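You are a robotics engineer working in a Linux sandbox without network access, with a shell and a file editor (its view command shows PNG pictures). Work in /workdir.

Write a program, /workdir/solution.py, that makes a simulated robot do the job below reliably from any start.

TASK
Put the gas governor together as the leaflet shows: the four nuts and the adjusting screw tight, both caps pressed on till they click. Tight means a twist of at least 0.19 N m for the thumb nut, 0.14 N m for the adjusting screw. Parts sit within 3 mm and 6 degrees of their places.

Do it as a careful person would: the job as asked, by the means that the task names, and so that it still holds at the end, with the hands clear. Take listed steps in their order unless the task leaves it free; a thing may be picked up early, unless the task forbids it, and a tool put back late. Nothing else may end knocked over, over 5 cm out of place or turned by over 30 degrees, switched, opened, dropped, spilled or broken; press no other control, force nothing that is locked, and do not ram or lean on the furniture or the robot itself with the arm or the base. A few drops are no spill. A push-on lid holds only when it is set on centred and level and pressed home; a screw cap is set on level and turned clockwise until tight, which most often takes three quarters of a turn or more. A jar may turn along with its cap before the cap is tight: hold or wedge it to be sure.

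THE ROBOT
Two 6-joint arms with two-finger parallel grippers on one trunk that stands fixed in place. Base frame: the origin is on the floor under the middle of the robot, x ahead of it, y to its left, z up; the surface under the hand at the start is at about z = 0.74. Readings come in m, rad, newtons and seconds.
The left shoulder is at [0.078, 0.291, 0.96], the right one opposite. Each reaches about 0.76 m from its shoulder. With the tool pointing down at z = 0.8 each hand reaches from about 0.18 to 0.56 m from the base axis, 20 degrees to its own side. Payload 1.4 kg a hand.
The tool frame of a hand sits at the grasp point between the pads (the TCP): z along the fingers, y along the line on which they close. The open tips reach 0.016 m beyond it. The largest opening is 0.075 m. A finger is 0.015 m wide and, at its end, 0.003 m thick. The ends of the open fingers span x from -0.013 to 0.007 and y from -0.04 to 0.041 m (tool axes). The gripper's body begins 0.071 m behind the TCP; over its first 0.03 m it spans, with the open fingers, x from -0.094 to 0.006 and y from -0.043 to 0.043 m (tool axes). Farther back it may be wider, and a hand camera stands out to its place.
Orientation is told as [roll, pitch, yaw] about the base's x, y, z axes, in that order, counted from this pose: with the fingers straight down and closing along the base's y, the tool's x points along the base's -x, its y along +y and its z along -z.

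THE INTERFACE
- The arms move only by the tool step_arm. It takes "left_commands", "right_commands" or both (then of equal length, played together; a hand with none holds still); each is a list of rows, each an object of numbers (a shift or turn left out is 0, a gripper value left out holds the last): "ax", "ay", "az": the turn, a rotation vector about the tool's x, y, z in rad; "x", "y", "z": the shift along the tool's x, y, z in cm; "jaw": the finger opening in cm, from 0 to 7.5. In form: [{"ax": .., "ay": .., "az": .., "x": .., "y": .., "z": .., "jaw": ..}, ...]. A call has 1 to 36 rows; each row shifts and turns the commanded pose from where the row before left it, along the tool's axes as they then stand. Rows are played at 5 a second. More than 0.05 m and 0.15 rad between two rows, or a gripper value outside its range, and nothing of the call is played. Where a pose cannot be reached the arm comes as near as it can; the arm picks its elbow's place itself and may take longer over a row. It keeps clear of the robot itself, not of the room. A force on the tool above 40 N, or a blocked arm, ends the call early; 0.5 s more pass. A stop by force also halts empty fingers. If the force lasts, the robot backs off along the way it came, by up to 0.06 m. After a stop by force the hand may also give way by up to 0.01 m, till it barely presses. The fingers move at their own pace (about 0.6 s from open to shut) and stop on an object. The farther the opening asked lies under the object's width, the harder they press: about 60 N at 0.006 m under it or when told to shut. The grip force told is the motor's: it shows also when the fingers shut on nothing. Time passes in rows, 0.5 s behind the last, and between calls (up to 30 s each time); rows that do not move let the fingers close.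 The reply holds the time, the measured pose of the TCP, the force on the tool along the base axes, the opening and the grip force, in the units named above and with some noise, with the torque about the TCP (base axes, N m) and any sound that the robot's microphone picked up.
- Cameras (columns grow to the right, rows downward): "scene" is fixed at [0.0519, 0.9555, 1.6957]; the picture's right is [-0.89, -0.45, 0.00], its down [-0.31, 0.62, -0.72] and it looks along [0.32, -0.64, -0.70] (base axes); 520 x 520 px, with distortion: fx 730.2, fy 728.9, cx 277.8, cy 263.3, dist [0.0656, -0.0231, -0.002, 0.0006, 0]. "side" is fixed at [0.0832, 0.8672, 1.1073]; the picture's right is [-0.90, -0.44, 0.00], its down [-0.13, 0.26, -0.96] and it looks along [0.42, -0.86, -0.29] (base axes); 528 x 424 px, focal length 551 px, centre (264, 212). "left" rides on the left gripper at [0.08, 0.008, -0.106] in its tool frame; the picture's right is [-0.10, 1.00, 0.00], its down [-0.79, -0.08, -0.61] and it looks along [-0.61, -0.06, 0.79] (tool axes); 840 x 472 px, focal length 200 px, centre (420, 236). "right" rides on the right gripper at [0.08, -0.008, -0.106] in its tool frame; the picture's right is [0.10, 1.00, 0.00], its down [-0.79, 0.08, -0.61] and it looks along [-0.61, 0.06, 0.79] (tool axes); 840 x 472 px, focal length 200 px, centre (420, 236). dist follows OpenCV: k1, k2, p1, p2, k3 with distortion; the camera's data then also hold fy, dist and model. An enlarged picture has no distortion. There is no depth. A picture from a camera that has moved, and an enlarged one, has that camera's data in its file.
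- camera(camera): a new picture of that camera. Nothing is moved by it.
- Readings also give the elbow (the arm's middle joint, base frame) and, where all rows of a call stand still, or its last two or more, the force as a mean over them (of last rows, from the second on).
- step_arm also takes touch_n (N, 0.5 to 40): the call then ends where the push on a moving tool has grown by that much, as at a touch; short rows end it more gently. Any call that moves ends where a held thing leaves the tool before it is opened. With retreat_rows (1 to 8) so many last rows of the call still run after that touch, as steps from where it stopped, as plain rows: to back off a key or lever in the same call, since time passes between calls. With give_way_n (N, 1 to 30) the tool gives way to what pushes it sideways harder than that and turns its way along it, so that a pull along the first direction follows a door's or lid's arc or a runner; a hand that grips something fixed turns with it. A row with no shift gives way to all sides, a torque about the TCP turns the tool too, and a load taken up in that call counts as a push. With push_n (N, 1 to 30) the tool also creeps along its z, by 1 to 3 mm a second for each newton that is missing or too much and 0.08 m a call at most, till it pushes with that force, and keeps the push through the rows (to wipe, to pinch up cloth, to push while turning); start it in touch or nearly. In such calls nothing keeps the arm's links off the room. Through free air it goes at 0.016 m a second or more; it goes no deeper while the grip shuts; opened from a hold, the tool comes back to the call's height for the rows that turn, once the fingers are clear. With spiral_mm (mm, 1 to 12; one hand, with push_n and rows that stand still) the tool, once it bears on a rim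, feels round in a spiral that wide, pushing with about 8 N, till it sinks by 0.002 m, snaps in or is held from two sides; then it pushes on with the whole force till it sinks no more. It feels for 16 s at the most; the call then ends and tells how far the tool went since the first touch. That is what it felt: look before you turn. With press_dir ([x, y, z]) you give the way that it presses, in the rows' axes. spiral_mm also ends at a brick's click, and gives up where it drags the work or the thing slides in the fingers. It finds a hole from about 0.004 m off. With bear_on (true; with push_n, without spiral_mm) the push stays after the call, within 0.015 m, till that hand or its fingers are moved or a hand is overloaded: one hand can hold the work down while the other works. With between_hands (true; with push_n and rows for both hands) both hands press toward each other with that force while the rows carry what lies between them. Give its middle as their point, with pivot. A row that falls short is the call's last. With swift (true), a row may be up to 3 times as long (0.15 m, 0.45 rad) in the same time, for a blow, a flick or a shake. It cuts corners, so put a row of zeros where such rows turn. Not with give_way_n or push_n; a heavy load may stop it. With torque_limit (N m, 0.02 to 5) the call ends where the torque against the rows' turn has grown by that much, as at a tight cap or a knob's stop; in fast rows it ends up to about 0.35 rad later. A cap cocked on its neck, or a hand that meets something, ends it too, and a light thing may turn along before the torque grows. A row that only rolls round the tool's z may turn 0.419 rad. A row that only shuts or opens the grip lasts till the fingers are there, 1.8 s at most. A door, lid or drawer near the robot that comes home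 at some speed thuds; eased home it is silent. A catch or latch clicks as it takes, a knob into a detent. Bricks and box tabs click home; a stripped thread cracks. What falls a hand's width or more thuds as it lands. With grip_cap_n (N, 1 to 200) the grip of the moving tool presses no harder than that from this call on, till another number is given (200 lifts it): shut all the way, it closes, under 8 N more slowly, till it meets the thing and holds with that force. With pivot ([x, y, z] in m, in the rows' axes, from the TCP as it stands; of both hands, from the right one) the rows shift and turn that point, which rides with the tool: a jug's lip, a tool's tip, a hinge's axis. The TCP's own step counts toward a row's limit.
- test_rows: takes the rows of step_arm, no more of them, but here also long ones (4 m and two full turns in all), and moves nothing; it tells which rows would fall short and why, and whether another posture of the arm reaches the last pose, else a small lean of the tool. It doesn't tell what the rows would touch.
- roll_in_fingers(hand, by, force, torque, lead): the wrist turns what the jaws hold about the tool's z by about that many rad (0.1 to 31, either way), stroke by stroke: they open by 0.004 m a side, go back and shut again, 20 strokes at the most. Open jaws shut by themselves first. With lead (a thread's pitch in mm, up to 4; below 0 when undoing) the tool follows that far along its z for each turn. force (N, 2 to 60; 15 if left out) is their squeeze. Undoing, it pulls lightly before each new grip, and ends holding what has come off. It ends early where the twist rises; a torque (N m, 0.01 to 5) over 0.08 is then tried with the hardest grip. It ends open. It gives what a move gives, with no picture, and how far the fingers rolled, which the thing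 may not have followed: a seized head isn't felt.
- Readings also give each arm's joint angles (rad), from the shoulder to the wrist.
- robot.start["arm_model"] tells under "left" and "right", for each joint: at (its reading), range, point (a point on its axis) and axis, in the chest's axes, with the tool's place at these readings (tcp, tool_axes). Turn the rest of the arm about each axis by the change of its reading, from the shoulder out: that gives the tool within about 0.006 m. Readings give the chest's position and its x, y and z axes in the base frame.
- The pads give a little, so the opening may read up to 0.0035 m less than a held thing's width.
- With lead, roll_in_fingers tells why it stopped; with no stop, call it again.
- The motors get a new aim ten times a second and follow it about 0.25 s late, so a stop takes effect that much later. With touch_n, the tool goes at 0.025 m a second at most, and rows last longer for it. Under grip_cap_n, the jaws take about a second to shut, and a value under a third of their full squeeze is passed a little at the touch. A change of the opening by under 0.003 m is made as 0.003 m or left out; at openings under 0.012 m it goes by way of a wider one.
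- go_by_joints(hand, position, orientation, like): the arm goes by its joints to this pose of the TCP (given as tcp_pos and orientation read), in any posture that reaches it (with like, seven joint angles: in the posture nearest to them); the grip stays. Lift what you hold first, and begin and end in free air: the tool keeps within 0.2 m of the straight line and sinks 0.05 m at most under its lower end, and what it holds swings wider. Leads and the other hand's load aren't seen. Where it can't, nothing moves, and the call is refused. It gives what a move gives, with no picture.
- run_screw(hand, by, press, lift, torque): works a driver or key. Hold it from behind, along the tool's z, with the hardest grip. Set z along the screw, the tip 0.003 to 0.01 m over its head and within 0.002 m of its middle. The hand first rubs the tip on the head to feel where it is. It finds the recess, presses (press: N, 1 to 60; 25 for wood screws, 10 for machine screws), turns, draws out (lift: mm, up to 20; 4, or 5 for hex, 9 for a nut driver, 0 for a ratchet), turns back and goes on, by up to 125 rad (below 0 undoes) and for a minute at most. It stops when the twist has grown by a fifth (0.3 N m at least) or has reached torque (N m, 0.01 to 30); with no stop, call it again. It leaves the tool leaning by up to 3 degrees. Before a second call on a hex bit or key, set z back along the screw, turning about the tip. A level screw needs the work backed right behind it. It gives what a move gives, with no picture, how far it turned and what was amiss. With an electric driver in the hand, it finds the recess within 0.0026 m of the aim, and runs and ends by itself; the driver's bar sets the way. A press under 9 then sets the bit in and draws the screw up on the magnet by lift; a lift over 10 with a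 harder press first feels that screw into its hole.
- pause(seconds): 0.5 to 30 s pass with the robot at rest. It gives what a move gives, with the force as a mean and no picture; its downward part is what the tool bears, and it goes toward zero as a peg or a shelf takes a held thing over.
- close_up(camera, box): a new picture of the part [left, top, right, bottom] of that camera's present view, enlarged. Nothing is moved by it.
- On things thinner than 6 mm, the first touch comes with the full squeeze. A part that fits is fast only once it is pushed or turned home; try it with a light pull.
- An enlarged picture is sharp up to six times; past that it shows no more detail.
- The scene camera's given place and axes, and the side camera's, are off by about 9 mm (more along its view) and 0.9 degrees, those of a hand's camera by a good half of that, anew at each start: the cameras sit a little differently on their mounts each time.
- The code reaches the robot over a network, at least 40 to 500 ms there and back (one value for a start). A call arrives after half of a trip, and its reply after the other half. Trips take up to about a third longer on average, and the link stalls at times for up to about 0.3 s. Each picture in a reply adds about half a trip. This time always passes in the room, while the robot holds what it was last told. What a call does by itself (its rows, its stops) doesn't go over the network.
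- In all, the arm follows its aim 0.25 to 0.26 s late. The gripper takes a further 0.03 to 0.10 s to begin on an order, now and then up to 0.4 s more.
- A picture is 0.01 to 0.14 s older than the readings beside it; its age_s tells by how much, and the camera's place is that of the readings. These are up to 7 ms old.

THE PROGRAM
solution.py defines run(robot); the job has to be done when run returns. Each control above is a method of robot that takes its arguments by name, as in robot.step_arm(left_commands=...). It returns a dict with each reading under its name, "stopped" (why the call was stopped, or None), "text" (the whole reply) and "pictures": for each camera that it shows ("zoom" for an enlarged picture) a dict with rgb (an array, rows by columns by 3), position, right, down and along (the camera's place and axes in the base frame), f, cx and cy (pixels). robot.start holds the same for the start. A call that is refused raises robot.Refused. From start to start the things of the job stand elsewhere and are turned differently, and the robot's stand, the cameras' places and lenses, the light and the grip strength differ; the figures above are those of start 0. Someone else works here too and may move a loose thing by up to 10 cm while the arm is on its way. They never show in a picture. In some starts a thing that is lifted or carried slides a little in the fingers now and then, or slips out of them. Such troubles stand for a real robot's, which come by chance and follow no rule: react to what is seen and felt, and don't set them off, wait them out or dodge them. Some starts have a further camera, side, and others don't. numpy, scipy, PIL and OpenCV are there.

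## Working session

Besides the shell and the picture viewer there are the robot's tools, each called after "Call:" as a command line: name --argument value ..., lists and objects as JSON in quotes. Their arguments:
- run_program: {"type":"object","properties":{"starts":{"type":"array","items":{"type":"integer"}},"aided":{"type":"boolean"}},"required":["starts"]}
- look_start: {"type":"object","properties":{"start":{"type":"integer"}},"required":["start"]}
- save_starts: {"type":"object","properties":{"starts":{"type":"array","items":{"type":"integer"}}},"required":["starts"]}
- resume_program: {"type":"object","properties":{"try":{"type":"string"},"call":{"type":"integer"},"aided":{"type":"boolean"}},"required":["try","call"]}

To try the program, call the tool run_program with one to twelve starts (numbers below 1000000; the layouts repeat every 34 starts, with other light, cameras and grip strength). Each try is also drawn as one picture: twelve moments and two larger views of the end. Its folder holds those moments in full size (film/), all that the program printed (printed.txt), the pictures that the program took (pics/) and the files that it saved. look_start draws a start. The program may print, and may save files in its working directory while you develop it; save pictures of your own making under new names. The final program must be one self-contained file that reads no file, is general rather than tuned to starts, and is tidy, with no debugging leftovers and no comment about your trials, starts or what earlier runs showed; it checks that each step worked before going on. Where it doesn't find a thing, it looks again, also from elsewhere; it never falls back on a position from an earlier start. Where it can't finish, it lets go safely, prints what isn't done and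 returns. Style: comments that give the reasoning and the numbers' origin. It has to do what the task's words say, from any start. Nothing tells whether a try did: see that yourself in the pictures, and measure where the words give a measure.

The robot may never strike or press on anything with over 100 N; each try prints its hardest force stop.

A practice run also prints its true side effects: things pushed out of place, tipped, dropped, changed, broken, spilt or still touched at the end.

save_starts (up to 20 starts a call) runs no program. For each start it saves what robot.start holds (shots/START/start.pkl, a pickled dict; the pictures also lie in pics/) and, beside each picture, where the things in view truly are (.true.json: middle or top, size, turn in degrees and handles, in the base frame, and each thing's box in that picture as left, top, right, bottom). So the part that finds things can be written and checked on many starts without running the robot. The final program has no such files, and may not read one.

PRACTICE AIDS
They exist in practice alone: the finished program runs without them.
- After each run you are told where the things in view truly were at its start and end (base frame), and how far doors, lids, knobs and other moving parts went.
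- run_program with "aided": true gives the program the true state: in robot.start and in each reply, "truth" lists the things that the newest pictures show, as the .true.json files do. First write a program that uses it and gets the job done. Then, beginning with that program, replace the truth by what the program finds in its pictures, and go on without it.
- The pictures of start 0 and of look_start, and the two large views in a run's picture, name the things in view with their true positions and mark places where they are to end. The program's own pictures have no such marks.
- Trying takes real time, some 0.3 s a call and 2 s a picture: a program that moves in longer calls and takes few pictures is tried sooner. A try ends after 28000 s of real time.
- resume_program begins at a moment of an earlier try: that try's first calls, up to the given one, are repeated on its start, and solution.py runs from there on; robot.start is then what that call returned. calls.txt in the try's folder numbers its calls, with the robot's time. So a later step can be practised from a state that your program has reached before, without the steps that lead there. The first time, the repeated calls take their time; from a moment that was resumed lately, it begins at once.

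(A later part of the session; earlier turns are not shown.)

```bash
cd /workdir && cat src/30_fitting* src/40_arm*
```

```text
# ---------------------------------------------------------------- fitting shapes to pictures

def camera_of(picture):
    return Pose(1000 * np.array(picture['position']), orthonormal([picture[k] for k in ('right', 'down', 'along')]).T)


class View:
    """A picture, with the camera's frame (x right, y down, z ahead) as well as it is known."""

    def __init__(self, picture, camera, blockers=()):
        self.rgb, self.camera, self.blockers = picture['rgb'], camera, list(blockers)
        self.f = picture['f']
        self.centre = np.array([picture['cx'], picture['cy']]) - 0.5
        self.size = np.array(self.rgb.shape[1::-1])
        self._smooth = None

    @property
    def smooth(self):
        """Lightly smoothed, with dark tones lifted, so that black parts show against black fingers."""
        if self._smooth is None:
            blurred = cv2.GaussianBlur(self.rgb.astype(np.float32), (0, 0), 0.9)
            self._smooth = 255 * ((blurred + 8) / 263) ** np.float32(0.7)
        return self._smooth

    @property
    def tones(self):
        """Per pixel, as logarithms that exposure leaves alone: green excess, red over blue, and brightness."""
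        r, g, b = np.log(cv2.GaussianBlur(self.rgb.astype(np.float32), (0, 0), 0.7) + 6).transpose(2, 0, 1)
        return np.dstack([g - (r + b) / 2, (r - b) / 2, (r + g + b) / 3])

    def project(self, points):
        seen = self.camera.inv() @ points
        return seen[..., :2] / np.maximum(seen[..., 2:], 1.0) * self.f + self.centre

    def covered(self, *clouds):
        """The pixels that the convex hulls of these sets of points cover."""
        mask = np.zeros(self.rgb.shape[:2], np.uint8)
        for points in clouds:
            cv2.fillConvexPoly(mask, cv2.convexHull(np.round(self.project(points)).astype(np.int32)), 1)
        return mask > 0

    def blot(self, solid, pose):
        """Paints over a solid with the colours round it, so that its edges cannot pass for another's."""
        mask = ndimage.binary_dilation(self.covered(pose @ solid.blocks()[0]), iterations=4)
        self.rgb = self.rgb[tuple(ndimage.distance_transform_edt(mask, return_distances=False, return_indices=True))]

    def within(self, pixels, border=3):
        return np.all((pixels > border) & (pixels < self.size - 1 - border), -1)

    def scale(self, point):
        """Pixels per mm at a point."""
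        return self.f / max((self.camera.inv() @ point)[2], 1.0)

    def unhidden(self, points, solids):
        """Walks along each line of sight where it passes a solid, to see if that is in the way."""
        rays = self.camera.t - points
        length = np.linalg.norm(rays, axis=1)[:, None]
        rays = rays / length
        clear = ~behind_beam(self.camera.t, points)
        for solid, pose in solids:
            centre = pose @ [0, 0, solid.height / 2]
            size = solid.size
            passing = ((centre - points) * rays).sum(1)[:, None]
            near = clear & (np.linalg.norm(points + passing * rays - centre, axis=1) < size)
            steps = np.c_[np.tile(np.arange(0.7, 8, 0.6), (near.sum(), 1)),
                          np.clip(passing[near] + np.arange(-size, size, 1.6), 0.7, length[near])]
            path = points[near, None] + rays[near, None] * steps[..., None]
            clear[near] = ~solid.contains(pose.inv() @ path).any(1)
        return clear

    def visible_edges(self, shape, pose, others=()):
        points, directions = shape.outline(pose.inv() @ self.camera.t)
        solids = ([(shape, pose)] if shape.solids else []) + list(others) + self.blockers
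        keep = self.unhidden(pose @ points, solids)
        return points[keep], directions[keep]

    def edge_pixels(self, pose, points, directions):
        """The pixels of edge points, and the edges' normals there."""
        pixels = self.project(pose @ points)
        along = unit(self.project(pose @ (points + 0.05 * directions)) - pixels)
        return pixels, along[:, ::-1] * [1, -1]

    def crossings(self, pixels, normals, reach):
        """Where the colour steps along each normal (px), and how surely each step is an edge (0 to 1)."""
        s = np.arange(-reach - 1, reach + 1.01, 0.5)
        line = pixels[:, None] + normals[:, None] * s[:, None]
        profile = 0
        for aside in (-2, -1, 0, 1, 2):
            spots = (line + aside * (normals[:, ::-1] * [1, -1])[:, None]).astype(np.float32)
            profile = profile + cv2.remap(self.smooth, spots[..., 0], spots[..., 1], cv2.INTER_CUBIC,
                                          borderMode=cv2.BORDER_REPLICATE) / 5
        slope = np.linalg.norm(profile[:, 2:] - profile[:, :-2], axis=2)
        before, here, after = slope[:, :-2], slope[:, 1:-1], slope[:, 2:]
        offsets = s[2:-2] + 0.25 * np.clip((before - after) / np.minimum(before - 2 * here + after, -1e-6), -1, 1)
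        # The mat's grain gives slopes of up to 4 grey levels a pixel, real edges 8 and more.
        return offsets, np.where((here >= before) & (here >= after), here ** 2 / (here ** 2 + 6.0 ** 2), 0)


class Fit:
    def __init__(self, pose, support, shown):
        self.pose = pose
        self.support = support  # how much of the outline that should show was found, 0 to 1
        self.shown = shown  # number of edge points that should show

    @property
    def merit(self):
        """For comparing different outlines: a short one is easily found in a part of a longer one."""
        return self.support * self.shown ** 0.25 * (self.shown > 35)


def edge_field(view, centre, half, shrink):
    """Edge directions round a pixel as doubled-angle vectors, so that a dot product compares them."""
    n = int(half / shrink)
    to_picture = np.array([[shrink, 0, centre[0] - n * shrink], [0, shrink, centre[1] - n * shrink]], float)
    source = view.smooth if shrink < 1.3 else cv2.GaussianBlur(view.smooth, (0, 0), 0.45 * shrink)
    patch = cv2.warpAffine(source, to_picture, (2 * n + 1, 2 * n + 1), borderMode=cv2.BORDER_REPLICATE,
                           flags=cv2.INTER_LINEAR | cv2.WARP_INVERSE_MAP)
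    gx, gy = cv2.Sobel(patch, -1, 1, 0) / 8, cv2.Sobel(patch, -1, 0, 1) / 8
    energy = (gx * gx + gy * gy).sum(2) + (7.0 + 1.5 * shrink) ** 2
    field = np.dstack([(gx * gx - gy * gy).sum(2) / energy, (2 * gx * gy).sum(2) / energy])
    return cv2.GaussianBlur(field.astype(np.float32), (0, 0), 0.7), n


def search(view, shape, pose, reach, others=(), yaws=(0.0,), ranges=(1.0,), keep=1):
    """Slides the outline over the picture, by up to `reach` mm, turned by `yaws` and moved along the
    line of sight by the factors `ranges`. Returns the best few poses."""
    middle = pose @ [0, 0, shape.height / 2]
    scale, centre = view.scale(middle), view.project(middle)
    shrink = max(1.0, scale * max(shape.radius, reach / 2, 18) / 45)
    slide = int(reach * scale / shrink) + 1
    field, n = edge_field(view, centre, 1.9 * shape.size * scale / min(ranges) + (slide + 2) * shrink, shrink)
    planes = np.ascontiguousarray(field.transpose(2, 0, 1))
    windows = np.lib.stride_tricks.sliding_window_view(planes, (2 * slide + 1,) * 2, (1, 2))
    found = []
    for yaw in yaws:
        turned = Pose(middle, about_z(yaw)) @ pose.moved(-middle)
        points, directions = view.visible_edges(shape, turned, others)
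        stride = len(points) // 160 + 1
        for factor in ranges if len(points) > 10 else ():
            trial = turned.moved((middle - view.camera.t) * (factor - 1))
            pixels, normals = view.edge_pixels(trial, points[::stride], directions[::stride])
            cells = np.clip(np.round((pixels - centre) / shrink).astype(int) + n - slide, 0, 2 * (n - slide))
            score = np.zeros((2 * slide + 1,) * 2, np.float32)
            for (u, v), (a, b) in zip(cells, normals):
                score += windows[0, v, u] * np.float32(a * a - b * b) + windows[1, v, u] * np.float32(2 * a * b)
            v, u = np.unravel_index(score.argmax(), score.shape)
            shift = view.camera.R @ np.array([u - slide, v - slide, 0]) * shrink * factor / scale
            found.append((score[v, u] / len(cells), trial.moved(shift)))
    return [pose for _, pose in sorted(found, key=lambda item: -item[0])[:keep]]


def refine(view, shape, pose, sigmas, others=(), prior=None, reach=2.0):
    """Pulls the outline onto the picture's edges within `reach` mm. `sigmas` tell how far the pose may
    be from `prior`: shifts and turns along its own axes, about the shape's middle."""
    middle = Pose([0, 0, shape.height / 2])
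    prior = (prior or pose) @ middle
    stiffness = np.diag(1 / np.square(sigmas))
    scale = view.scale(pose @ middle.t)
    fine = max(0.6, 0.12 * scale)  # px: the meshes' facets stray about 0.1 mm from true circles
    start = max(reach * scale, 3.0)
    for span, widths in ((start, [start / 2, start / 3, start / 5]), (4 * fine, [2 * fine, 1.4 * fine, fine, fine])):
        points, directions = view.visible_edges(shape, pose, others)
        pixels, normals = view.edge_pixels(pose, points, directions)
        keep = view.within(pixels)
        if keep.sum() < 12:
            return Fit(pose, 0.0, 0)
        points, pixels, normals = points[keep], pixels[keep], normals[keep]
        offsets, sureness = view.crossings(pixels, normals, span)
        rows = np.arange(len(points))
        for width in np.maximum(widths, fine):
            def across(p):
                return ((view.project(p @ points) - pixels) * normals).sum(1)

            def nudged(d):
                return pose @ middle @ Pose(d[:3], rotation(d[3:])) @ middle.inv()
            now = across(pose)
            misses = offsets - now[:, None]
            pull = sureness * np.exp(-0.5 * (misses / width) ** 2)
            best = pull.argmax(1)
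            miss, pull = misses[rows, best], pull[rows, best]
            # Neighbouring points err alike, hence a doubt of 1.5 widths for each of them.
            weight = pull / (1.5 * width) ** 2
            slopes = np.array([(across(nudged(d)) - now) / 1e-4 for d in 1e-4 * np.eye(6)]).T
            astray = (pose @ middle).inv() @ prior
            information = slopes.T @ (slopes * weight[:, None]) + stiffness
            step = np.linalg.solve(information, slopes.T @ (weight * miss)
                                   + stiffness @ np.r_[astray.t, rotvec(astray.R)])
            pose = nudged(step)
    return Fit(pose, float(pull.mean()), len(points))


def locate(view, shape, pose, reach, sigmas, others=(), yaws=(0.0,), ranges=(1.0,), keep=2, level=False):
    """The best fit of a shape that is expected near `pose`, and at about that height if `level`."""
    fits = [Fit(pose, 0.0, 0)]
    for start in search(view, shape, pose, reach, others, yaws, ranges, keep):
        sight = start.t - view.camera.t
        prior = start.moved(sight * (pose.t[2] - start.t[2]) / sight[2]) if level else start
        fits.append(refine(view, shape, start, sigmas, others, prior, max(1.2, shape.radius / 25)))
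    return max(fits, key=lambda fit: fit.support)


# ---------------------------------------------------------------- the arms
# Link lengths and joint ranges are those of robot.start['arm_model']. The angles used here are the
# same for both arms: bearing, shoulder, elbow, wrist pitch, wrist yaw and roll.

SHOULDER = (20.0, 960.0)  # out from the arm's upright axis, and height
UPPER_ARM, FOREARM, FOREARM_RISE, WRIST = 264.0, 252.2, 0.2402, 74.0
HAND = np.array([44.0, 0.0, 166.3])  # from the wrist's centre to the TCP, in the tool frame
LOWEST = np.array([-1.6, -1.536, FOREARM_RISE + 0.3, -1.536, -1.536, -2.059])
HIGHEST = np.array([1.6, 2.059, 3.054, 1.536, 1.536, 2.059])
BEND = 0.55  # with the elbow straighter than this, a mm of reach takes so much angle that the arm hunts
USUAL = np.array([0.0, 0.5, 1.6, 1.0, 0.0, 0.0])


def forward(angles, base):
    bearing, shoulder, elbow, pitch, yaw, roll = angles
    slope, hang = shoulder + elbow - math.pi / 2 - FOREARM_RISE, shoulder + elbow + pitch - math.pi
    out = SHOULDER[0] + UPPER_ARM * math.sin(shoulder) + FOREARM * math.cos(slope) - WRIST * math.sin(hang)
    z = SHOULDER[1] + UPPER_ARM * math.cos(shoulder) - FOREARM * math.sin(slope) - WRIST * math.cos(hang)
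    axes = about_z(bearing) @ rotation([0, hang, 0]) @ rotation([yaw, 0, 0]) @ pointing_down(roll)
    return Pose(axes @ HAND + [base[0] + out * math.cos(bearing), base[1] + out * math.sin(bearing), z], axes)


def inverse(pose, base):
    """The angles for a pose. Beyond reach the elbow comes out overstretched, below its range."""
    x, y, z = pose.t - pose.R @ HAND - [*base, 0]
    bearing = math.atan2(y, x)
    axes = about_z(-bearing) @ pose.R
    hang = math.atan2(-axes[0, 2], -axes[2, 2])
    out, up = math.hypot(x, y) + WRIST * math.sin(hang) - SHOULDER[0], z + WRIST * math.cos(hang) - SHOULDER[1]
    cosine = (out ** 2 + up ** 2 - UPPER_ARM ** 2 - FOREARM ** 2) / (2 * UPPER_ARM * FOREARM)
    bend = math.acos(max(cosine, -1)) if cosine < 1 else 1 - cosine
    shoulder = math.atan2(out, up) - math.atan2(FOREARM * math.sin(bend), UPPER_ARM + FOREARM * math.cos(bend))
    elbow = bend + FOREARM_RISE
    return np.array([bearing, shoulder, elbow, hang + math.pi - shoulder - elbow,
                     math.asin(np.clip(axes[1, 2], -1, 1)), math.atan2(-axes[1, 0], axes[1, 1])])


class Link:
    """The robot and its latest reply."""

    def __init__(self, robot):
        self.robot, self.reply, self.rested = robot, robot.start, True
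        self.heard = ''  # the sounds since this was last cleared

    def call(self, control, **arguments):
        try:
            self.reply = getattr(self.robot, control)(**arguments)
        except self.robot.Refused as refusal:
            raise Trouble(f'a move was refused ({refusal})') from refusal
        self.rested = control == 'pause'
        self.heard += ''.join(line for line in self.reply['text'].splitlines() if line.startswith('heard'))
        return self.reply

    def rest(self):
        """Pictures are a little older than the readings, so the two agree only once the arms are still."""
        if not self.rested:
            self.call('pause', seconds=0.5)


class Arm:
    """One arm. `read` is the tool's frame by the motors, `pose` the same with what the camera has
    taught about their error. All moves are given in the corrected terms."""

    # The error has an offset and a gain for each joint, a shift, and a turn of the camera about the
    # TCP. These are their likely sizes: the task tells of 2 to 6 degrees, most of it in the wrist.
    DOUBT = np.r_[0.012, 0.015, 0.015, 0.05, 0.04, 0.07, [0.012] * 6, [12.0] * 3, [0.007] * 3]

    def __init__(self, link, name):
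        self.link, self.name = link, name
        self.side = 1 if name == 'left' else -1
        self.base = BASES[name]
        picture = link.robot.start['pictures'][name]
        self.mount = self.read.inv() @ camera_of(picture)
        self.lens = {key: picture[key] for key in ('f', 'cx', 'cy')}
        self.error = np.zeros(len(self.DOUBT))
        self.grasp = None  # how the fingers hold a thing, if they do

    # readings

    def reading(self, key):
        return np.array(self.link.reply[f'{self.name}_{key}'])

    @property
    def read(self):
        roll, pitch, yaw = self.reading('orientation')
        turn = about_z(yaw) @ rotation([0, pitch, 0]) @ rotation([roll, 0, 0])
        return Pose(1000 * self.reading('tcp_pos'), turn @ pointing_down(0))

    @property
    def opening(self):
        return 1000 * float(self.reading('opening'))

    @property
    def pose(self):
        return self.corrected(self.read, self.error)

    @property
    def held(self):
        return self.grasp and self.grasp.thing

    # kinematics

    def corrected(self, read, error):
        angles = inverse(read, self.base)
        true = forward(angles + error[:6] + error[6:12] * (angles - USUAL), self.base)
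        return (true @ forward(angles, self.base).inv() @ read).moved(error[12:15])

    def camera(self, read, error):
        return self.corrected(read, error) @ Pose(R=rotation(error[15:])) @ self.mount

    def angles(self, pose):
        """What the motors read when the tool truly has this pose."""
        true = inverse(pose.moved(-self.error[12:15]), self.base)
        return USUAL + (true - USUAL - self.error[:6]) / (1 + self.error[6:12])

    def as_read(self, pose):
        return forward(self.angles(pose), self.base)

    def margin(self, pose):
        """How far (rad) the joints stay from their limits; negative if the pose is out of reach."""
        angles = self.angles(pose)
        return min((angles - LOWEST).min(), (HIGHEST - angles).min())

    def bend(self, pose):
        return self.angles(pose)[2] - FOREARM_RISE

    def bearing(self, point):
        return math.atan2(point[1] - self.base[1], point[0] - self.base[0])

    def distance(self, point):
        return math.hypot(point[0] - self.base[0], point[1] - self.base[1])

    def drawn_in(self, pose):
        """The pose, brought as much nearer to the arm's base as it takes to reach it."""
        inward = 4 * unit([*(self.base - pose.t[:2]), 0])
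        while self.distance(pose.t) > 280:
            angles = self.angles(pose)
            if angles[2] > LOWEST[2] + 0.04 and angles[3] < HIGHEST[3] - 0.035:
                break
            pose = pose.moved(inward)
        return pose

    # moves

    def play(self, steps, opening=None, origin=None, **options):
        """Runs through readings in turn, a row for each; a number among them is an opening for the jaws.
        Rows add to the last command, so starting from the present reading makes up for any lag. Where
        the hand is held fast that would build up force, and the last command is given as `origin`."""
        rows, last = [], origin or self.read
        for step in steps:
            if isinstance(step, Pose):
                change, last = last.inv() @ step, step
                rows.append(dict(zip(('x', 'y', 'z', 'ax', 'ay', 'az'),
                                     map(float, [*change.t / 10, *rotvec(change.R)]))))
            else:
                rows.append({'jaw': float(step) / 10})
        if opening is not None:
            rows[0]['jaw'] = float(np.clip(opening, 0, 75)) / 10
        for first in range(0, len(rows), 36):
            reply = self.link.call('step_arm', **{f'{self.name}_commands': rows[first:first + 36]}, **options)
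            if reply['stopped']:
                break
        return reply

    def between(self, start, end, stride):
        """Poses on the straight line to `end`, at most `stride` mm apart. The tool turns as it would if
        the joints went evenly, which takes the roll the way round that its range allows."""
        first, shift = inverse(start, self.base), end.t - start.t
        change = inverse(end, self.base) - first
        # The three pitch joints turn the tool by their sum; a row may turn 0.15 rad.
        turn = abs(change[0]) + math.hypot(change[1:4].sum(), change[4]) + abs(change[5])
        n = max(1, math.ceil(max(np.linalg.norm(shift), max(turn, abs(change[2])) * 30 / 0.14) / stride))
        return [Pose(start.t + shift * k / n, forward(first + change * k / n, self.base).R) for k in range(1, n + 1)]

    def line(self, pose, stride=30.0, **options):
        return self.play(self.between(self.read, self.as_read(pose), stride), **options)

    def settle(self, pose, within=0.5, **options):
        """The soft joints stop short by some mm, so the rest of the way is asked for again."""
        for _ in range(4):
            reply = self.line(pose, **options)
            miss = self.pose.inv() @ pose
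            if reply['stopped'] or np.linalg.norm(miss.t) < within and np.linalg.norm(rotvec(miss.R)) < within / 60:
                break
        return reply

    def jaws(self, opening, **options):
        return self.play([opening], **options)

    # pictures

    def look(self, point=None, span=None):
        """A picture from the hand's camera: all of it, or enlarged to show `span` mm round a point."""
        self.link.rest()
        camera = self.camera(self.read, self.error)
        if point is None:
            picture = self.link.robot.camera(camera=self.name)['pictures'][self.name]
        else:
            seen = camera.inv() @ point
            depth = max(seen[2], 30.0)
            middle = np.array([self.lens['cx'], self.lens['cy']])
            zoom = np.clip(middle[1] * depth / (self.lens['f'] * span), 1.1, 6.0)
            half = np.floor(middle / zoom)
            centre = np.round(np.clip(seen[:2] / depth * self.lens['f'] + middle, half, 2 * middle - half))
            box = [int(v) for v in (*(centre - half), *(centre + half))]
            picture = self.link.robot.close_up(camera=self.name, box=box)['pictures']['zoom']
        load = [(self.held.shape, self.pose @ self.grasp.grip)] if self.grasp else []
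        return View(picture, camera, [(Gripper(self.opening), self.pose)] + load)

    def aimed(self, place, target, twist=0.0):
        """The tool's pose with its camera at `place` and a free view of `target`. The fingers begin 31
        degrees off the tool's z, so the tool leans until the target is at most 22 degrees off it."""
        sight = unit(target - place)
        bearing = self.bearing(place)
        axes = pointing_down(bearing + np.clip(wrap(math.atan2(sight[1], sight[0]) + twist - bearing), -1.7, 1.7))
        axes = rotation(unit(np.cross(-UP, sight)) * max(0.0, math.acos(-sight[2]) - 0.38)) @ axes
        return Pose(place - axes @ self.mount.t, axes)

    def calibrate_mount(self):
        """The camera sits some 5 mm off its given place. The outline of the fingers tells where."""
        for opening in (50, 65, 35):
            self.jaws(opening)
            view = self.look(self.pose @ [0, 0, -5], 45)
            view.blockers = []
            fit = locate(view, Gripper(self.opening).outline(), self.pose, 16, [6, 6, 6, 0.01, 0.002, 0.01],
                         ranges=np.arange(0.91, 1.1, 0.015), keep=3)
            if fit.support > 0.6:
                self.mount = fit.pose.inv() @ view.camera
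                return
        raise Trouble(f'the {self.name} camera does not show its fingers')

    def calibrate(self, sightings, landmark, fixed):
        """Fits the error to sightings (reading, pose in the camera's frame) of a thing that stands level
        on the bench. Its place is fitted too unless it is `fixed`, and is returned."""
        def place(x):
            return landmark if fixed else standing(landmark.t[:2] + 100 * x[-3:-1], landmark.yaw + x[-1])

        def misses(x):
            # Whatever the joints' errors, the task puts the fingertips only some mm from their reading.
            usual = forward(USUAL, self.base)
            rows = [np.r_[x[:12], (self.corrected(usual, x[:-3] * self.DOUBT).t - usual.t) / 6, x[15:]]]
            for read, seen in sightings:
                miss = self.camera(read, x[:-3] * self.DOUBT).inv() @ place(x) @ seen.inv()
                rows.append(np.r_[miss.t / 0.9, rotvec(miss.R) / 0.003])  # the play of the joints
            return np.concatenate(rows)
        x = least_squares(misses, np.r_[self.error / self.DOUBT, 0, 0, 0], method='lm', ftol=1e-3).x
        self.error = x[:-3] * self.DOUBT
        return place(x), abs(misses(x)[len(x):]).reshape(-1, 6).max(1)
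```

```bash
cd /workdir && cat src/50_bench* && sed -n 1,260p src/60_handling*
```

```text
# ---------------------------------------------------------------- what stands on the bench

# The leans (degrees) at which a part that has fallen may come to rest, other than upright. The ring
# and the spring are alike at both ends; the wide parts do not topple.
TOPPLED = {'filter ring': [90], 'valve spindle': [105], 'spring': [90], 'spring button': [90, 180],
           'thumb nut': [90, 180], 'adjusting screw': [98, 180], 'dust cap': [90, 180], 'test point cap': [90, 180]}


def allowance(pose):
    """A part loses a fifth of its outline in its own shadow when it lies on its side, and a tenth upside down."""
    return 1 + 0.25 * math.sin(pose.lean) + 0.1 * (pose.lean > 2.5)


class Thing:
    def __init__(self, name, pose=None):
        self.name, self.shape, self.pose = name, SHAPES[name], pose
        self.leans = np.radians([0] + TOPPLED.get(name, []))
        self.steady = True  # there is no reason to think that it has toppled

    @property
    def toppled(self):
        return self.pose.lean > 1.0

    def settled(self, pose):
        """How it comes to rest on the bench from a pose."""
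        lean = min(self.leans, key=lambda lean: abs(lean - pose.lean))
        if not lean:
            return standing(pose.t, pose.yaw)
        return standing(pose @ [0, 0, self.shape.height / 2], pose.azimuth) @ self.shape.leaning(lean)

    def adopt(self, seen):
        """Takes a measured pose, and returns how far it was off. Any lean that this adds is the camera's.
        It is taken out about the upper part, where the hand works."""
        before, upper = self.pose, Pose([0, 0, 0.75 * self.shape.height])
        turn = about_z(rotvec(seen.R @ before.R.T)[2])
        self.pose = Pose(seen @ upper.t, turn @ before.R) @ upper.inv()
        self.steady = not self.toppled
        return np.linalg.norm(self.pose.t - before.t)

    @property
    def posts(self):
        posts = np.array(self.shape.posts, float)
        tops = self.pose @ posts[:, [0, 1, 3]] + np.outer(posts[:, 2], UP) * math.sin(self.pose.lean)
        return np.insert(tops, 2, posts[:, 2], 1)


def clearance(points, things):
    """The least room that points have beside or above things; negative where they are in one."""
    if not things:
        return 1000.0
    posts = np.vstack([thing.posts for thing in things])
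    low, high = points.min(0), points.max(0)
    posts = posts[np.all(abs(posts[:, :2] - (low + high)[:2] / 2) < (high - low)[:2] / 2 + posts[:, 2:3] + 40, 1)]
    points = points[points[:, 2] < posts[:, 3].max(initial=0) + 40]
    beside = np.hypot(points[:, :1] - posts[:, 0], points[:, 1:2] - posts[:, 1]) - posts[:, 2]
    return np.maximum(beside, points[:, 2:] - posts[:, 3]).min(initial=40.0)


def mat_tone(tones):
    """The mat's tone in a picture: it is the only green thing, with a green excess of 0.13 to 0.25."""
    green = (tones[..., 0] > 0.07) & (tones[..., 0] < 0.45) & (abs(tones[..., 1] + 0.03) < 0.25)
    return np.median(tones[green], 0) if green.any() else np.array([0.18, 0.0, 4.7])


def is_mat(tones, mat):
    """Grey things lack all of the mat's green excess, so the line is drawn half way. Shadows keep it."""
    off = tones - mat
    return (np.hypot(off[..., 0], 0.6 * off[..., 1]) < 0.45 * mat[0]) & (off[..., 2] > -1.0) & (off[..., 2] < 0.5)


def mat_round(view, shape, pose):
    """The share of mat in a band from 5 to 9 mm round a thing's outline."""
    outside = ~view.covered(pose @ shape.blocks()[0])
    distance = cv2.distanceTransform(outside.astype(np.uint8), cv2.DIST_L2, 3) / view.scale(pose.t)
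    band, tones = abs(distance - 7) < 2, view.tones
    return (is_mat(tones, mat_tone(tones)) & band).sum() / max(band.sum(), 1)


class Plan:
    """The bench from above. Seen from several sides, only a thing's own footprint never shows mat."""

    CELL = 2.0
    POINTS = np.moveaxis(np.mgrid[41:900:CELL, -759:760:CELL, TABLE:TABLE + 1], 0, -1)[:, :, 0]

    def __init__(self, views):
        seen, bare = np.zeros((2, *self.POINTS.shape[:2]))
        for view in views:
            pixels = view.project(self.POINTS).astype(np.float32)
            hand = view.covered(*[pose @ block for solid, pose in view.blockers for block in solid.blocks()])
            hand = cv2.dilate(hand.astype(np.uint8), np.ones((7, 7), np.uint8))
            offset = self.POINTS - view.camera.t
            steep = -offset[..., 2] / np.linalg.norm(offset, axis=2)
            shown = (view.within(pixels, 1) & (offset @ view.camera.R[:, 2] > 50) & (steep > 0.45)
                     & (cv2.remap(hand, pixels, None, cv2.INTER_NEAREST) == 0))
            shown[shown] = ~behind_beam(view.camera.t, self.POINTS[shown], 2.0)
            tones = cv2.remap(view.tones, pixels, None, cv2.INTER_LINEAR)
            weight = shown * steep ** 5  # an error in the camera's angle tells most in a flat view
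            seen += weight
            bare += weight * is_mat(tones, mat_tone(tones[shown]))
        labels, _ = ndimage.label(bare > 0.4 * seen)
        mat = labels == np.bincount(labels.ravel(), labels.ravel() > 0).argmax()
        self.covered = self.opened(~mat, 3)

    @classmethod
    def depth(cls, mask):
        """How far each cell lies inside the mask."""
        return cls.CELL * cv2.distanceTransform(mask.astype(np.uint8), cv2.DIST_L2, cv2.DIST_MASK_PRECISE)

    @classmethod
    def opened(cls, mask, radius):
        """What a disc can sweep inside the mask."""
        return mask & (cls.depth(cls.depth(mask) <= radius) <= radius + cls.CELL)

    @classmethod
    def cells(cls, points):
        index = np.round((np.asarray(points)[..., :2] - cls.POINTS[0, 0, :2]) / cls.CELL).astype(int)
        return tuple(np.moveaxis(np.clip(index, 0, np.array(cls.POINTS.shape[:2]) - 1), -1, 0))

    @classmethod
    def under(cls, things, margin):
        mask = np.zeros(cls.POINTS.shape[:2], np.uint8)
        for x, y, radius, _ in (post for thing in things for post in thing.posts):
            cv2.circle(mask, tuple(int(i) for i in cls.cells([x, y]))[::-1], round((radius + margin) / cls.CELL), 1, -1)
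        return mask > 0

    def islands(self, known, radius, least):
        """Middles of the covered patches, other than `known` things, that are too narrow for a disc of
        this radius, measure `least` mm2 or more, and have mat round most of their rim."""
        left = self.opened(self.covered & ~self.under(known, 7), 3)
        labels, _ = ndimage.label(self.opened(left & ~self.opened(left, radius), 3))
        found = []
        for label, box in enumerate(ndimage.find_objects(labels), 1):
            box = tuple(slice(max(0, side.start - 4), side.stop + 4) for side in box)
            patch = labels[box] == label
            rim = ndimage.binary_dilation(patch, iterations=3) & ~ndimage.binary_dilation(patch)
            if patch.sum() * self.CELL ** 2 >= least and self.covered[box][rim].mean() < 0.35:
                found.append(self.POINTS[box][patch].mean(0))
        return found


class Bench:
    """The things that stand on the bench, and the room round them. One that has to be looked for has no pose."""

    def __init__(self):
        self.things = [Thing(name) for name in SHAPES for _ in range(4 if name == 'thumb nut' else 1)]
        self.body = self.things[0]  # mounted parts are added to its shape
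        self.on_mat = self.unblocked = np.full(Plan.POINTS.shape[:2], -np.inf)
        # Cells that are known to bear no furniture, which stays put. The beam is allowed for by itself.
        self.free = np.all(abs(Plan.POINTS[..., :2]) < BEAM[1, :2] + 15, -1)

    def chart(self, plan, radius):
        """Notes how far each cell is from the mat's bounds, and from the unknown things on it that are
        wider than a disc of this radius: leaflet, bins, strays."""
        known = plan.under(self.others(), 7)
        labels, _ = ndimage.label(plan.covered & ~plan.opened(plan.covered & ~known, 25))
        mat = ~plan.covered | known | np.isin(labels, np.setdiff1d(labels[known], 0))

        def hull(cells):
            corners = cv2.convexHull(np.array(cells, np.int32)[:, ::-1].copy())
            return cv2.fillConvexPoly(np.zeros(mat.shape, np.uint8), corners, 1) > 0
        # Between the bench's edge and the robot there is only air, and so there is for 80 mm past its ends.
        cells, aside = np.argwhere(mat), np.array([0, 80 / plan.CELL])
        bases = np.transpose(plan.cells(list(BASES.values())))
        self.free |= mat | hull(np.vstack([cells + aside, cells - aside, bases])) & ~hull(cells)
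        blocked = plan.opened(~self.free, radius)
        self.on_mat, self.unblocked = plan.depth(mat), plan.depth(~blocked) - plan.depth(blocked)

    def room(self, points):
        """The least room to the furniture. The bins are 120 mm high; the leaflet is higher but leans back."""
        return (self.unblocked[Plan.cells(points)] + 0.45 * np.maximum(points[:, 2] - TABLE - 130, 0)).min()

    def vacated(self, plan):
        """Things at whose places the plan shows bare mat; far from the camera, it may be 10 mm off."""
        return [thing for thing in self.others() if plan.covered[plan.under([thing], 10)].mean() < 0.05]

    def others(self, *things):
        return [thing for thing in self.things if thing.pose and thing not in things]

    def missing(self):
        return [thing for thing in self.things if not thing.pose]

    def ceiling(self):
        """A height that clears all things by 16 mm."""
        return 16 + max((thing.pose.t[2] if thing.pose else TABLE) + thing.shape.height for thing in self.things)


# ---------------------------------------------------------------- picking up and setting down

class Lost(Trouble):
    """A thing is not where it was thought to be. Its pose is dropped, so that it is looked for."""

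    def __init__(self, thing, how='is not where it was'):
        super().__init__(f'the {thing.name} {how}')
        thing.pose = None


# For each part: its width where it is gripped, the height of the fingertips over its foot, and the
# squeeze (N). The tips stay just above any shoulder, and high enough to clear the governor.
HOLDS = {
    'body': (35.2, 22.0, 200), 'filter ring': (36.0, 19.0, 30), 'valve spindle': (8.0, 35.5, 40),
    'diaphragm': (26.8, 5.0, 3), 'spring': (24.0, 22.0, 25), 'spring button': (26.0, 5.5, 25),
    'cover': (36.0, 36.0, 200), 'thumb nut': (24.0, 4.0, 30), 'adjusting screw': (24.0, 13.5, 30),
    'dust cap': (43.0, 11.0, 25), 'test point cap': (15.0, 7.0, 25),
}
# Where along its axis a toppled part is gripped, and its width there.
WAISTS = {'filter ring': (17, 36.0), 'valve spindle': (21, 12.4), 'spring': (19, 24.0), 'spring button': (10, 26.0),
          'thumb nut': (9.5, 24.0), 'adjusting screw': (10, 28.5), 'dust cap': (14, 43.0), 'test point cap': (10, 15.0)}
RUBBER = 'diaphragm'  # the whole of it narrows in a grip, by about 1 mm for each newton
TILTS = np.radians([0, 12, 22, 30, 37, 43, 48])  # beyond the last one the camera meets the bench
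# Leaning back, the hand's slide meets it at 35 degrees. From the one limit to the other, the hand turns a
# toppled part so far that it falls the rest of the way.
RIGHTING = np.radians([46, -31])


class Grasp:
    """A way to hold a thing; `grip` is the thing's pose in the tool frame. The body is wider than the jaws
    open, so it is taken by the wall between its bore and a side, or the end of a port."""

    def __init__(self, arm, thing, heading, tilt, side=0):
        self.arm, self.thing, self.tilt = arm, thing, tilt
        self.width, tip, self.squeeze = HOLDS[thing.name]
        self.rise = thing.shape.height - tip + 14
        # The part's axis crosses the pads 5 mm behind their tips, whose lower corner is at `tip`.
        pads = 5 * math.cos(tilt) + 6 * abs(math.sin(tilt))
        spot = thing.pose @ [0, 0, tip + pads]
        self.posture = Pose()  # how it is to be set down
        if thing.toppled:
            waist, self.width = WAISTS[thing.name]
            spot = thing.pose @ [0, 0, waist]
            spot[2] = max(spot[2], TABLE + 2.5 + pads)
            self.rise = thing.posts[:, 3].max() - spot[2] + pads + 14
        if side:
            # The inner finger's edges meet the bore's rim 14.8 mm from its axis, if their middle is abreast of it.
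            self.width += 23.9 * math.sin(heading - thing.pose.yaw) ** 2
            spot += about_z(heading) @ [13.4 * tilt - 6, side * (14.8 + self.width / 2), 0]
        axes = pointing_down(heading, tilt)
        self.grip = Pose(spot - axes @ [0, 0, Gripper.TIP - 5], axes).inv() @ thing.pose
        if thing.toppled:
            self.lay(tilt)
        self.opening = self.width + 12
        self.room = self.score = None

    def lay(self, tilt):
        """Plans to set the thing down as it lies in the fingers when the hand has this tilt."""
        held = Pose(R=pointing_down(0, tilt) @ self.grip.R)
        leaning = self.thing.shape.leaning(held.lean)
        self.posture = Pose(leaning.t, about_z(-held.azimuth) @ held.R)

    def fouls(self):
        """Whether the fingers would shut on a wider part of a toppled thing, such as the spindle's disc."""
        edges = self.grip @ self.thing.shape.blocks()[0]
        return self.thing.toppled and Gripper(self.width + 7).contains(edges, 2.0).any()

    def pose(self, place=None):
        """The tool's pose with the thing at a place, or else where it stands."""
        return (place or self.thing.pose) @ self.grip.inv()


class Handler:
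    def __init__(self, robot):
        self.link = Link(robot)
        self.arms = [Arm(self.link, 'left'), Arm(self.link, 'right')]
        self.bench = Bench()
        self.reserved = []
        self.active = None  # the arm that is out over the bench

    # moving about

    def move(self, arm, pose, **options):
        if arm.held is self.bench.body:
            options.setdefault('stride', 12)  # it is near the arm's payload
        for _ in range(3):
            stopped = arm.line(pose, **options)['stopped']
            if not stopped:
                return
            self.feel(arm)
            if 'left the tool' not in stopped:  # a light grip may lose touch for a moment and yet hold
                break
        raise Trouble(f'the {arm.name} arm was stopped on its way')

    def feel(self, arm):
        """Checks by the jaws' opening that a held thing is still between them."""
        self.link.rest()
        grasp = arm.grasp
        if grasp and grasp.width - arm.opening > max(3.5, 0.35 * grasp.width):
            arm.grasp = None
            self.bench.things.append(grasp.thing)
            raise Lost(grasp.thing, 'is not in the fingers')

    def above(self, arm, pose, extra=0.0):
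        """The pose lifted until the fingers and their load clear all parts on the bench."""
        lowest = (pose @ [0, 0, Gripper.TIP])[2] - 5
        if arm.grasp:
            load = pose @ arm.grasp.grip
            lowest = min(lowest, load.t[2] - arm.held.shape.radius * math.sin(load.lean))
            lowest -= 20 * arm.held.toppled  # room for the hand to swing
        return arm.drawn_in(pose.raised(max(0.0, self.bench.ceiling() + extra - lowest)))

    def leeway(self, arm, pose, points):
        """The least room that points in the tool frame have to the furniture and to the robot. That keeps
        clear of itself by its readings, so these count too."""
        return min(self.bench.room(pose @ points), off_robot(pose @ points) - 3, off_robot(arm.as_read(pose) @ points))

    def across(self, arm, goal):
        """The ends of the way to above a goal: so high that it is nowhere tight, or no more so than they are."""
        points = Gripper(arm.opening if arm.grasp else 75).hull()
        if arm.grasp:
            points = np.vstack([points, arm.grasp.grip @ arm.held.shape.blocks()[0]])
        for extra in range(0, 200, 20):
            start, end = self.above(arm, arm.pose, extra), self.above(arm, goal, extra)
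            rooms = [self.leeway(arm, pose, points) for pose in [start] + arm.between(start, end, 15)]
            if min(rooms) >= min(rooms[0], rooms[-1], 12) - 3:
                break
        if extra: say('  over', extra, start.t, end.t, np.array([rooms[0], min(rooms), rooms[-1]]))  #DBG
        return [start, end]

    def travel(self, arm, goal, opening=None):
        """Goes up, across and down, after getting the other arm out of the way. Empty jaws open meanwhile."""
        if self.active not in (None, arm):
            self.park(self.active)
        self.active, opening = arm, None if arm.grasp else opening
        for leg, pose in enumerate(self.across(arm, goal) + [goal]):
            step = arm.pose.inv() @ pose
            if np.linalg.norm(step.t) > 4 or np.linalg.norm(rotvec(step.R)) > 0.03:
                self.move(arm, pose, opening=opening if leg else None)
        if opening is not None and abs(arm.opening - opening) > 2:
            arm.jaws(opening)

    def park(self, arm):
        self.active = None
        self.travel(arm, self.above(arm, Pose([250, 430 * arm.side, 950], pointing_down(0.6 * arm.side))))
        self.active = None

    def room(self, arm, pose, opening, rise, things, bend=BEND):
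        """The least room that the hand has at a pose and on its way there from above; negative if
        a joint comes within 2 degrees of its limit, or the elbow is bent by less than `bend`."""
        hover = pose.raised(rise)
        if min(arm.margin(pose), arm.margin(hover)) < 0.035 or min(arm.bend(pose), arm.bend(hover)) < bend:
            return -100.0
        hull = Gripper(opening).hull()
        points, top = pose @ hull, self.above(arm, hover)
        path = np.vstack([points, hover.moved((top.t - hover.t) / 2) @ hull, hover @ hull])
        rear = points[hull[:, 2] < -40]
        # The camera has to see over half of what lies round the fingertips, and all of it is best.
        hidden = behind_beam(hover @ arm.mount.t, pose.t + circle(12)).mean()
        return min(clearance(path, things), rear[:, 2].min() - TABLE, self.leeway(arm, pose, hull), 40 - 80 * hidden)

    def grasps(self, thing, arms, tilts, things, bend=BEND, tight=False):
        """All ways to take a thing that leave the hand 3 mm of room, the best first. In a `tight` spot 2 mm
        have to do, the jaws open less, more headings are tried, and the hand may also lean back."""
        found, turns = [], np.arange(-105, 106, 15)
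        if tight:
            tilts, turns = np.r_[tilts, -TILTS[1:4]], np.arange(-126, 127, 6)
        for arm in arms:
            bearing = arm.bearing(thing.pose.t)
            ways = [(bearing + turn, 0) for turn in np.radians(turns)]
            if thing.name == 'body':
                ways = [(thing.pose.yaw + k * math.pi / 2, side) for k in range(4) for side in (1, -1)]
            elif math.sin(thing.pose.lean) > 0.7:
                ways = [(thing.pose.azimuth, 0), (thing.pose.azimuth + math.pi, 0)]
            for heading, side in ways:
                for tilt in tilts if arm.distance(thing.pose.t) < 740 else ():
                    grasp = Grasp(arm, thing, heading, tilt, side)
                    grasp.opening -= 5 * tight
                    pose = grasp.pose()
                    grasp.room = self.room(arm, pose, grasp.opening, grasp.rise, things, bend)
                    if grasp.room > 3 - tight and not grasp.fouls():
                        grasp.score = (min(grasp.room, 14) + 40 * min(arm.margin(pose), 0.12) - 12 * abs(tilt)
                                       + 25 * min(arm.bend(pose), 0.8) - 1.5 * abs(wrap(heading - bearing)))
                        # Held square on, the narrowed diaphragm still spans the studs, and the cover hides less.
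                        if thing.name in (RUBBER, 'cover'):
                            grasp.score -= 12 * abs(wrap(heading - thing.pose.yaw, math.pi / 2))
                        found.append(grasp)
        return sorted(found, key=lambda grasp: -grasp.score)

    def onward_grasps(self, thing, arms, things, bend=BEND):
        """The grasps that get on with the job: from straight above, or for a toppled thing those that right it."""
        if not thing.toppled:
            return self.grasps(thing, arms, TILTS[:1], things, bend)
        grasps = self.grasps(thing, arms, RIGHTING, things, bend)
        for grasp in grasps:
            grasp.lay(RIGHTING.sum() - grasp.tilt)
        return [grasp for grasp in grasps if grasp.posture.lean < thing.pose.lean - 1]

    # seeing; a right fit finds half of an outline or more, a wrong one under a third

    def match(self, view, thing, lean, spot, reach):
        """The best fit of a thing that rests near a spot with this lean, at any turn."""
        shape, others = thing.shape, [(other.shape, other.pose) for other in self.bench.others(thing)]
        pose, ranges = standing(spot) @ shape.leaning(lean), (0.96, 0.98, 1, 1.02, 1.04)
        sigmas = shape.doubts(pose, 7, 0.008)
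        if not lean:
            yaws = shape.yaws(min(shape.symmetry, math.pi) / 2, 0.08)
            return locate(view, shape, pose, reach, sigmas, others, yaws, ranges, level=True)
        # A gleaming stem passes for a rim seen edge on, so each eighth of the turn gets its own fit.
        sectors = [yaws for yaws in np.array_split(shape.yaws(math.pi, 0.08, lean), 8) if len(yaws)]
        fit = max((locate(view, shape, pose, reach + shape.height / 4, sigmas, others, yaws, ranges, level=True)
                   for yaws in sectors), key=lambda fit: fit.support)
        # Such a plain outline is also found on the leaflet and on other parts, but not with mat all round.
        fit.support *= allowance(pose) * (mat_round(view, shape, fit.pose) > 0.78)
        return fit

    def measure(self, arm, thing, reach, turn=0.05):
        """Fits a standing thing near its pose. Its height is left free, as the arm is a few mm off in that too."""
        shape = thing.shape
        others = [(other.shape, other.pose) for other in self.bench.others(thing)]
        view = arm.look(thing.pose @ [0, 0, shape.height / 2], shape.size + reach / 2)
        if arm.grasp and arm.held.shape.symmetry:
            view.blot(*view.blockers[-1])
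        fit = locate(view, shape, thing.pose, reach, shape.doubts(thing.pose, 5, 0.006), others,
                     yaws=shape.yaws(turn, 0.05, thing.pose.lean), ranges=(0.975, 1, 1.025), level=True)
        log('observe', thing.name, fit, np.r_[fit.pose.t - thing.pose.t, math.degrees(wrap(fit.pose.yaw - thing.pose.yaw))], view, [(shape, fit.pose, others)])  #DBG
        return fit

    def observe(self, arm, thing, reach=20.0):
        """Measures a thing afresh, and returns how far it was off. A poor fit is followed by a wider search."""
        fit = self.measure(arm, thing, reach)
        if fit.support <= 0.43:
            fit = max(fit, self.measure(arm, thing, 32, 0.4), key=lambda fit: fit.support)
        if fit.support * allowance(thing.pose) < 0.35:
            raise Lost(thing)
        return thing.adopt(fit.pose)

    def glimpse(self, arm, thing):
        """The same where only a strip of it shows past the held thing, which is too little for a wide search."""
        fit = self.measure(arm, thing, 6)
        return thing.adopt(fit.pose) if fit.support > 0.43 and fit.shown > 50 else 0.0

    def glance(self, arm):
        """Before the hand goes down: a thing nearby that has left its place may now be in the way."""
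        for thing in self.bench.vacated(Plan([arm.look()])):
            if np.linalg.norm(thing.pose.t[:2] - arm.pose.t[:2]) < 200:
                raise Lost(thing)

    def inspect(self, arm):
        """Measures how the held thing lies in the fingers, and returns whether it showed there. It may
        have slid along the pads, or swung round the line on which they close."""
        self.feel(arm)
        grasp, shape = arm.grasp, arm.held.shape
        if arm.held.name == RUBBER:
            shape = shape.squashed(unit(grasp.grip.R[1] * [1, 1, 0]), min(1.0, (arm.opening + 0.2) / grasp.width))
        expected, pads = arm.pose @ grasp.grip, arm.pose @ Pose([0, 0, Gripper.TIP - 5])
        view = arm.look(expected @ [0, 0, shape.height / 2], shape.size + 5)
        view.blockers.pop()
```

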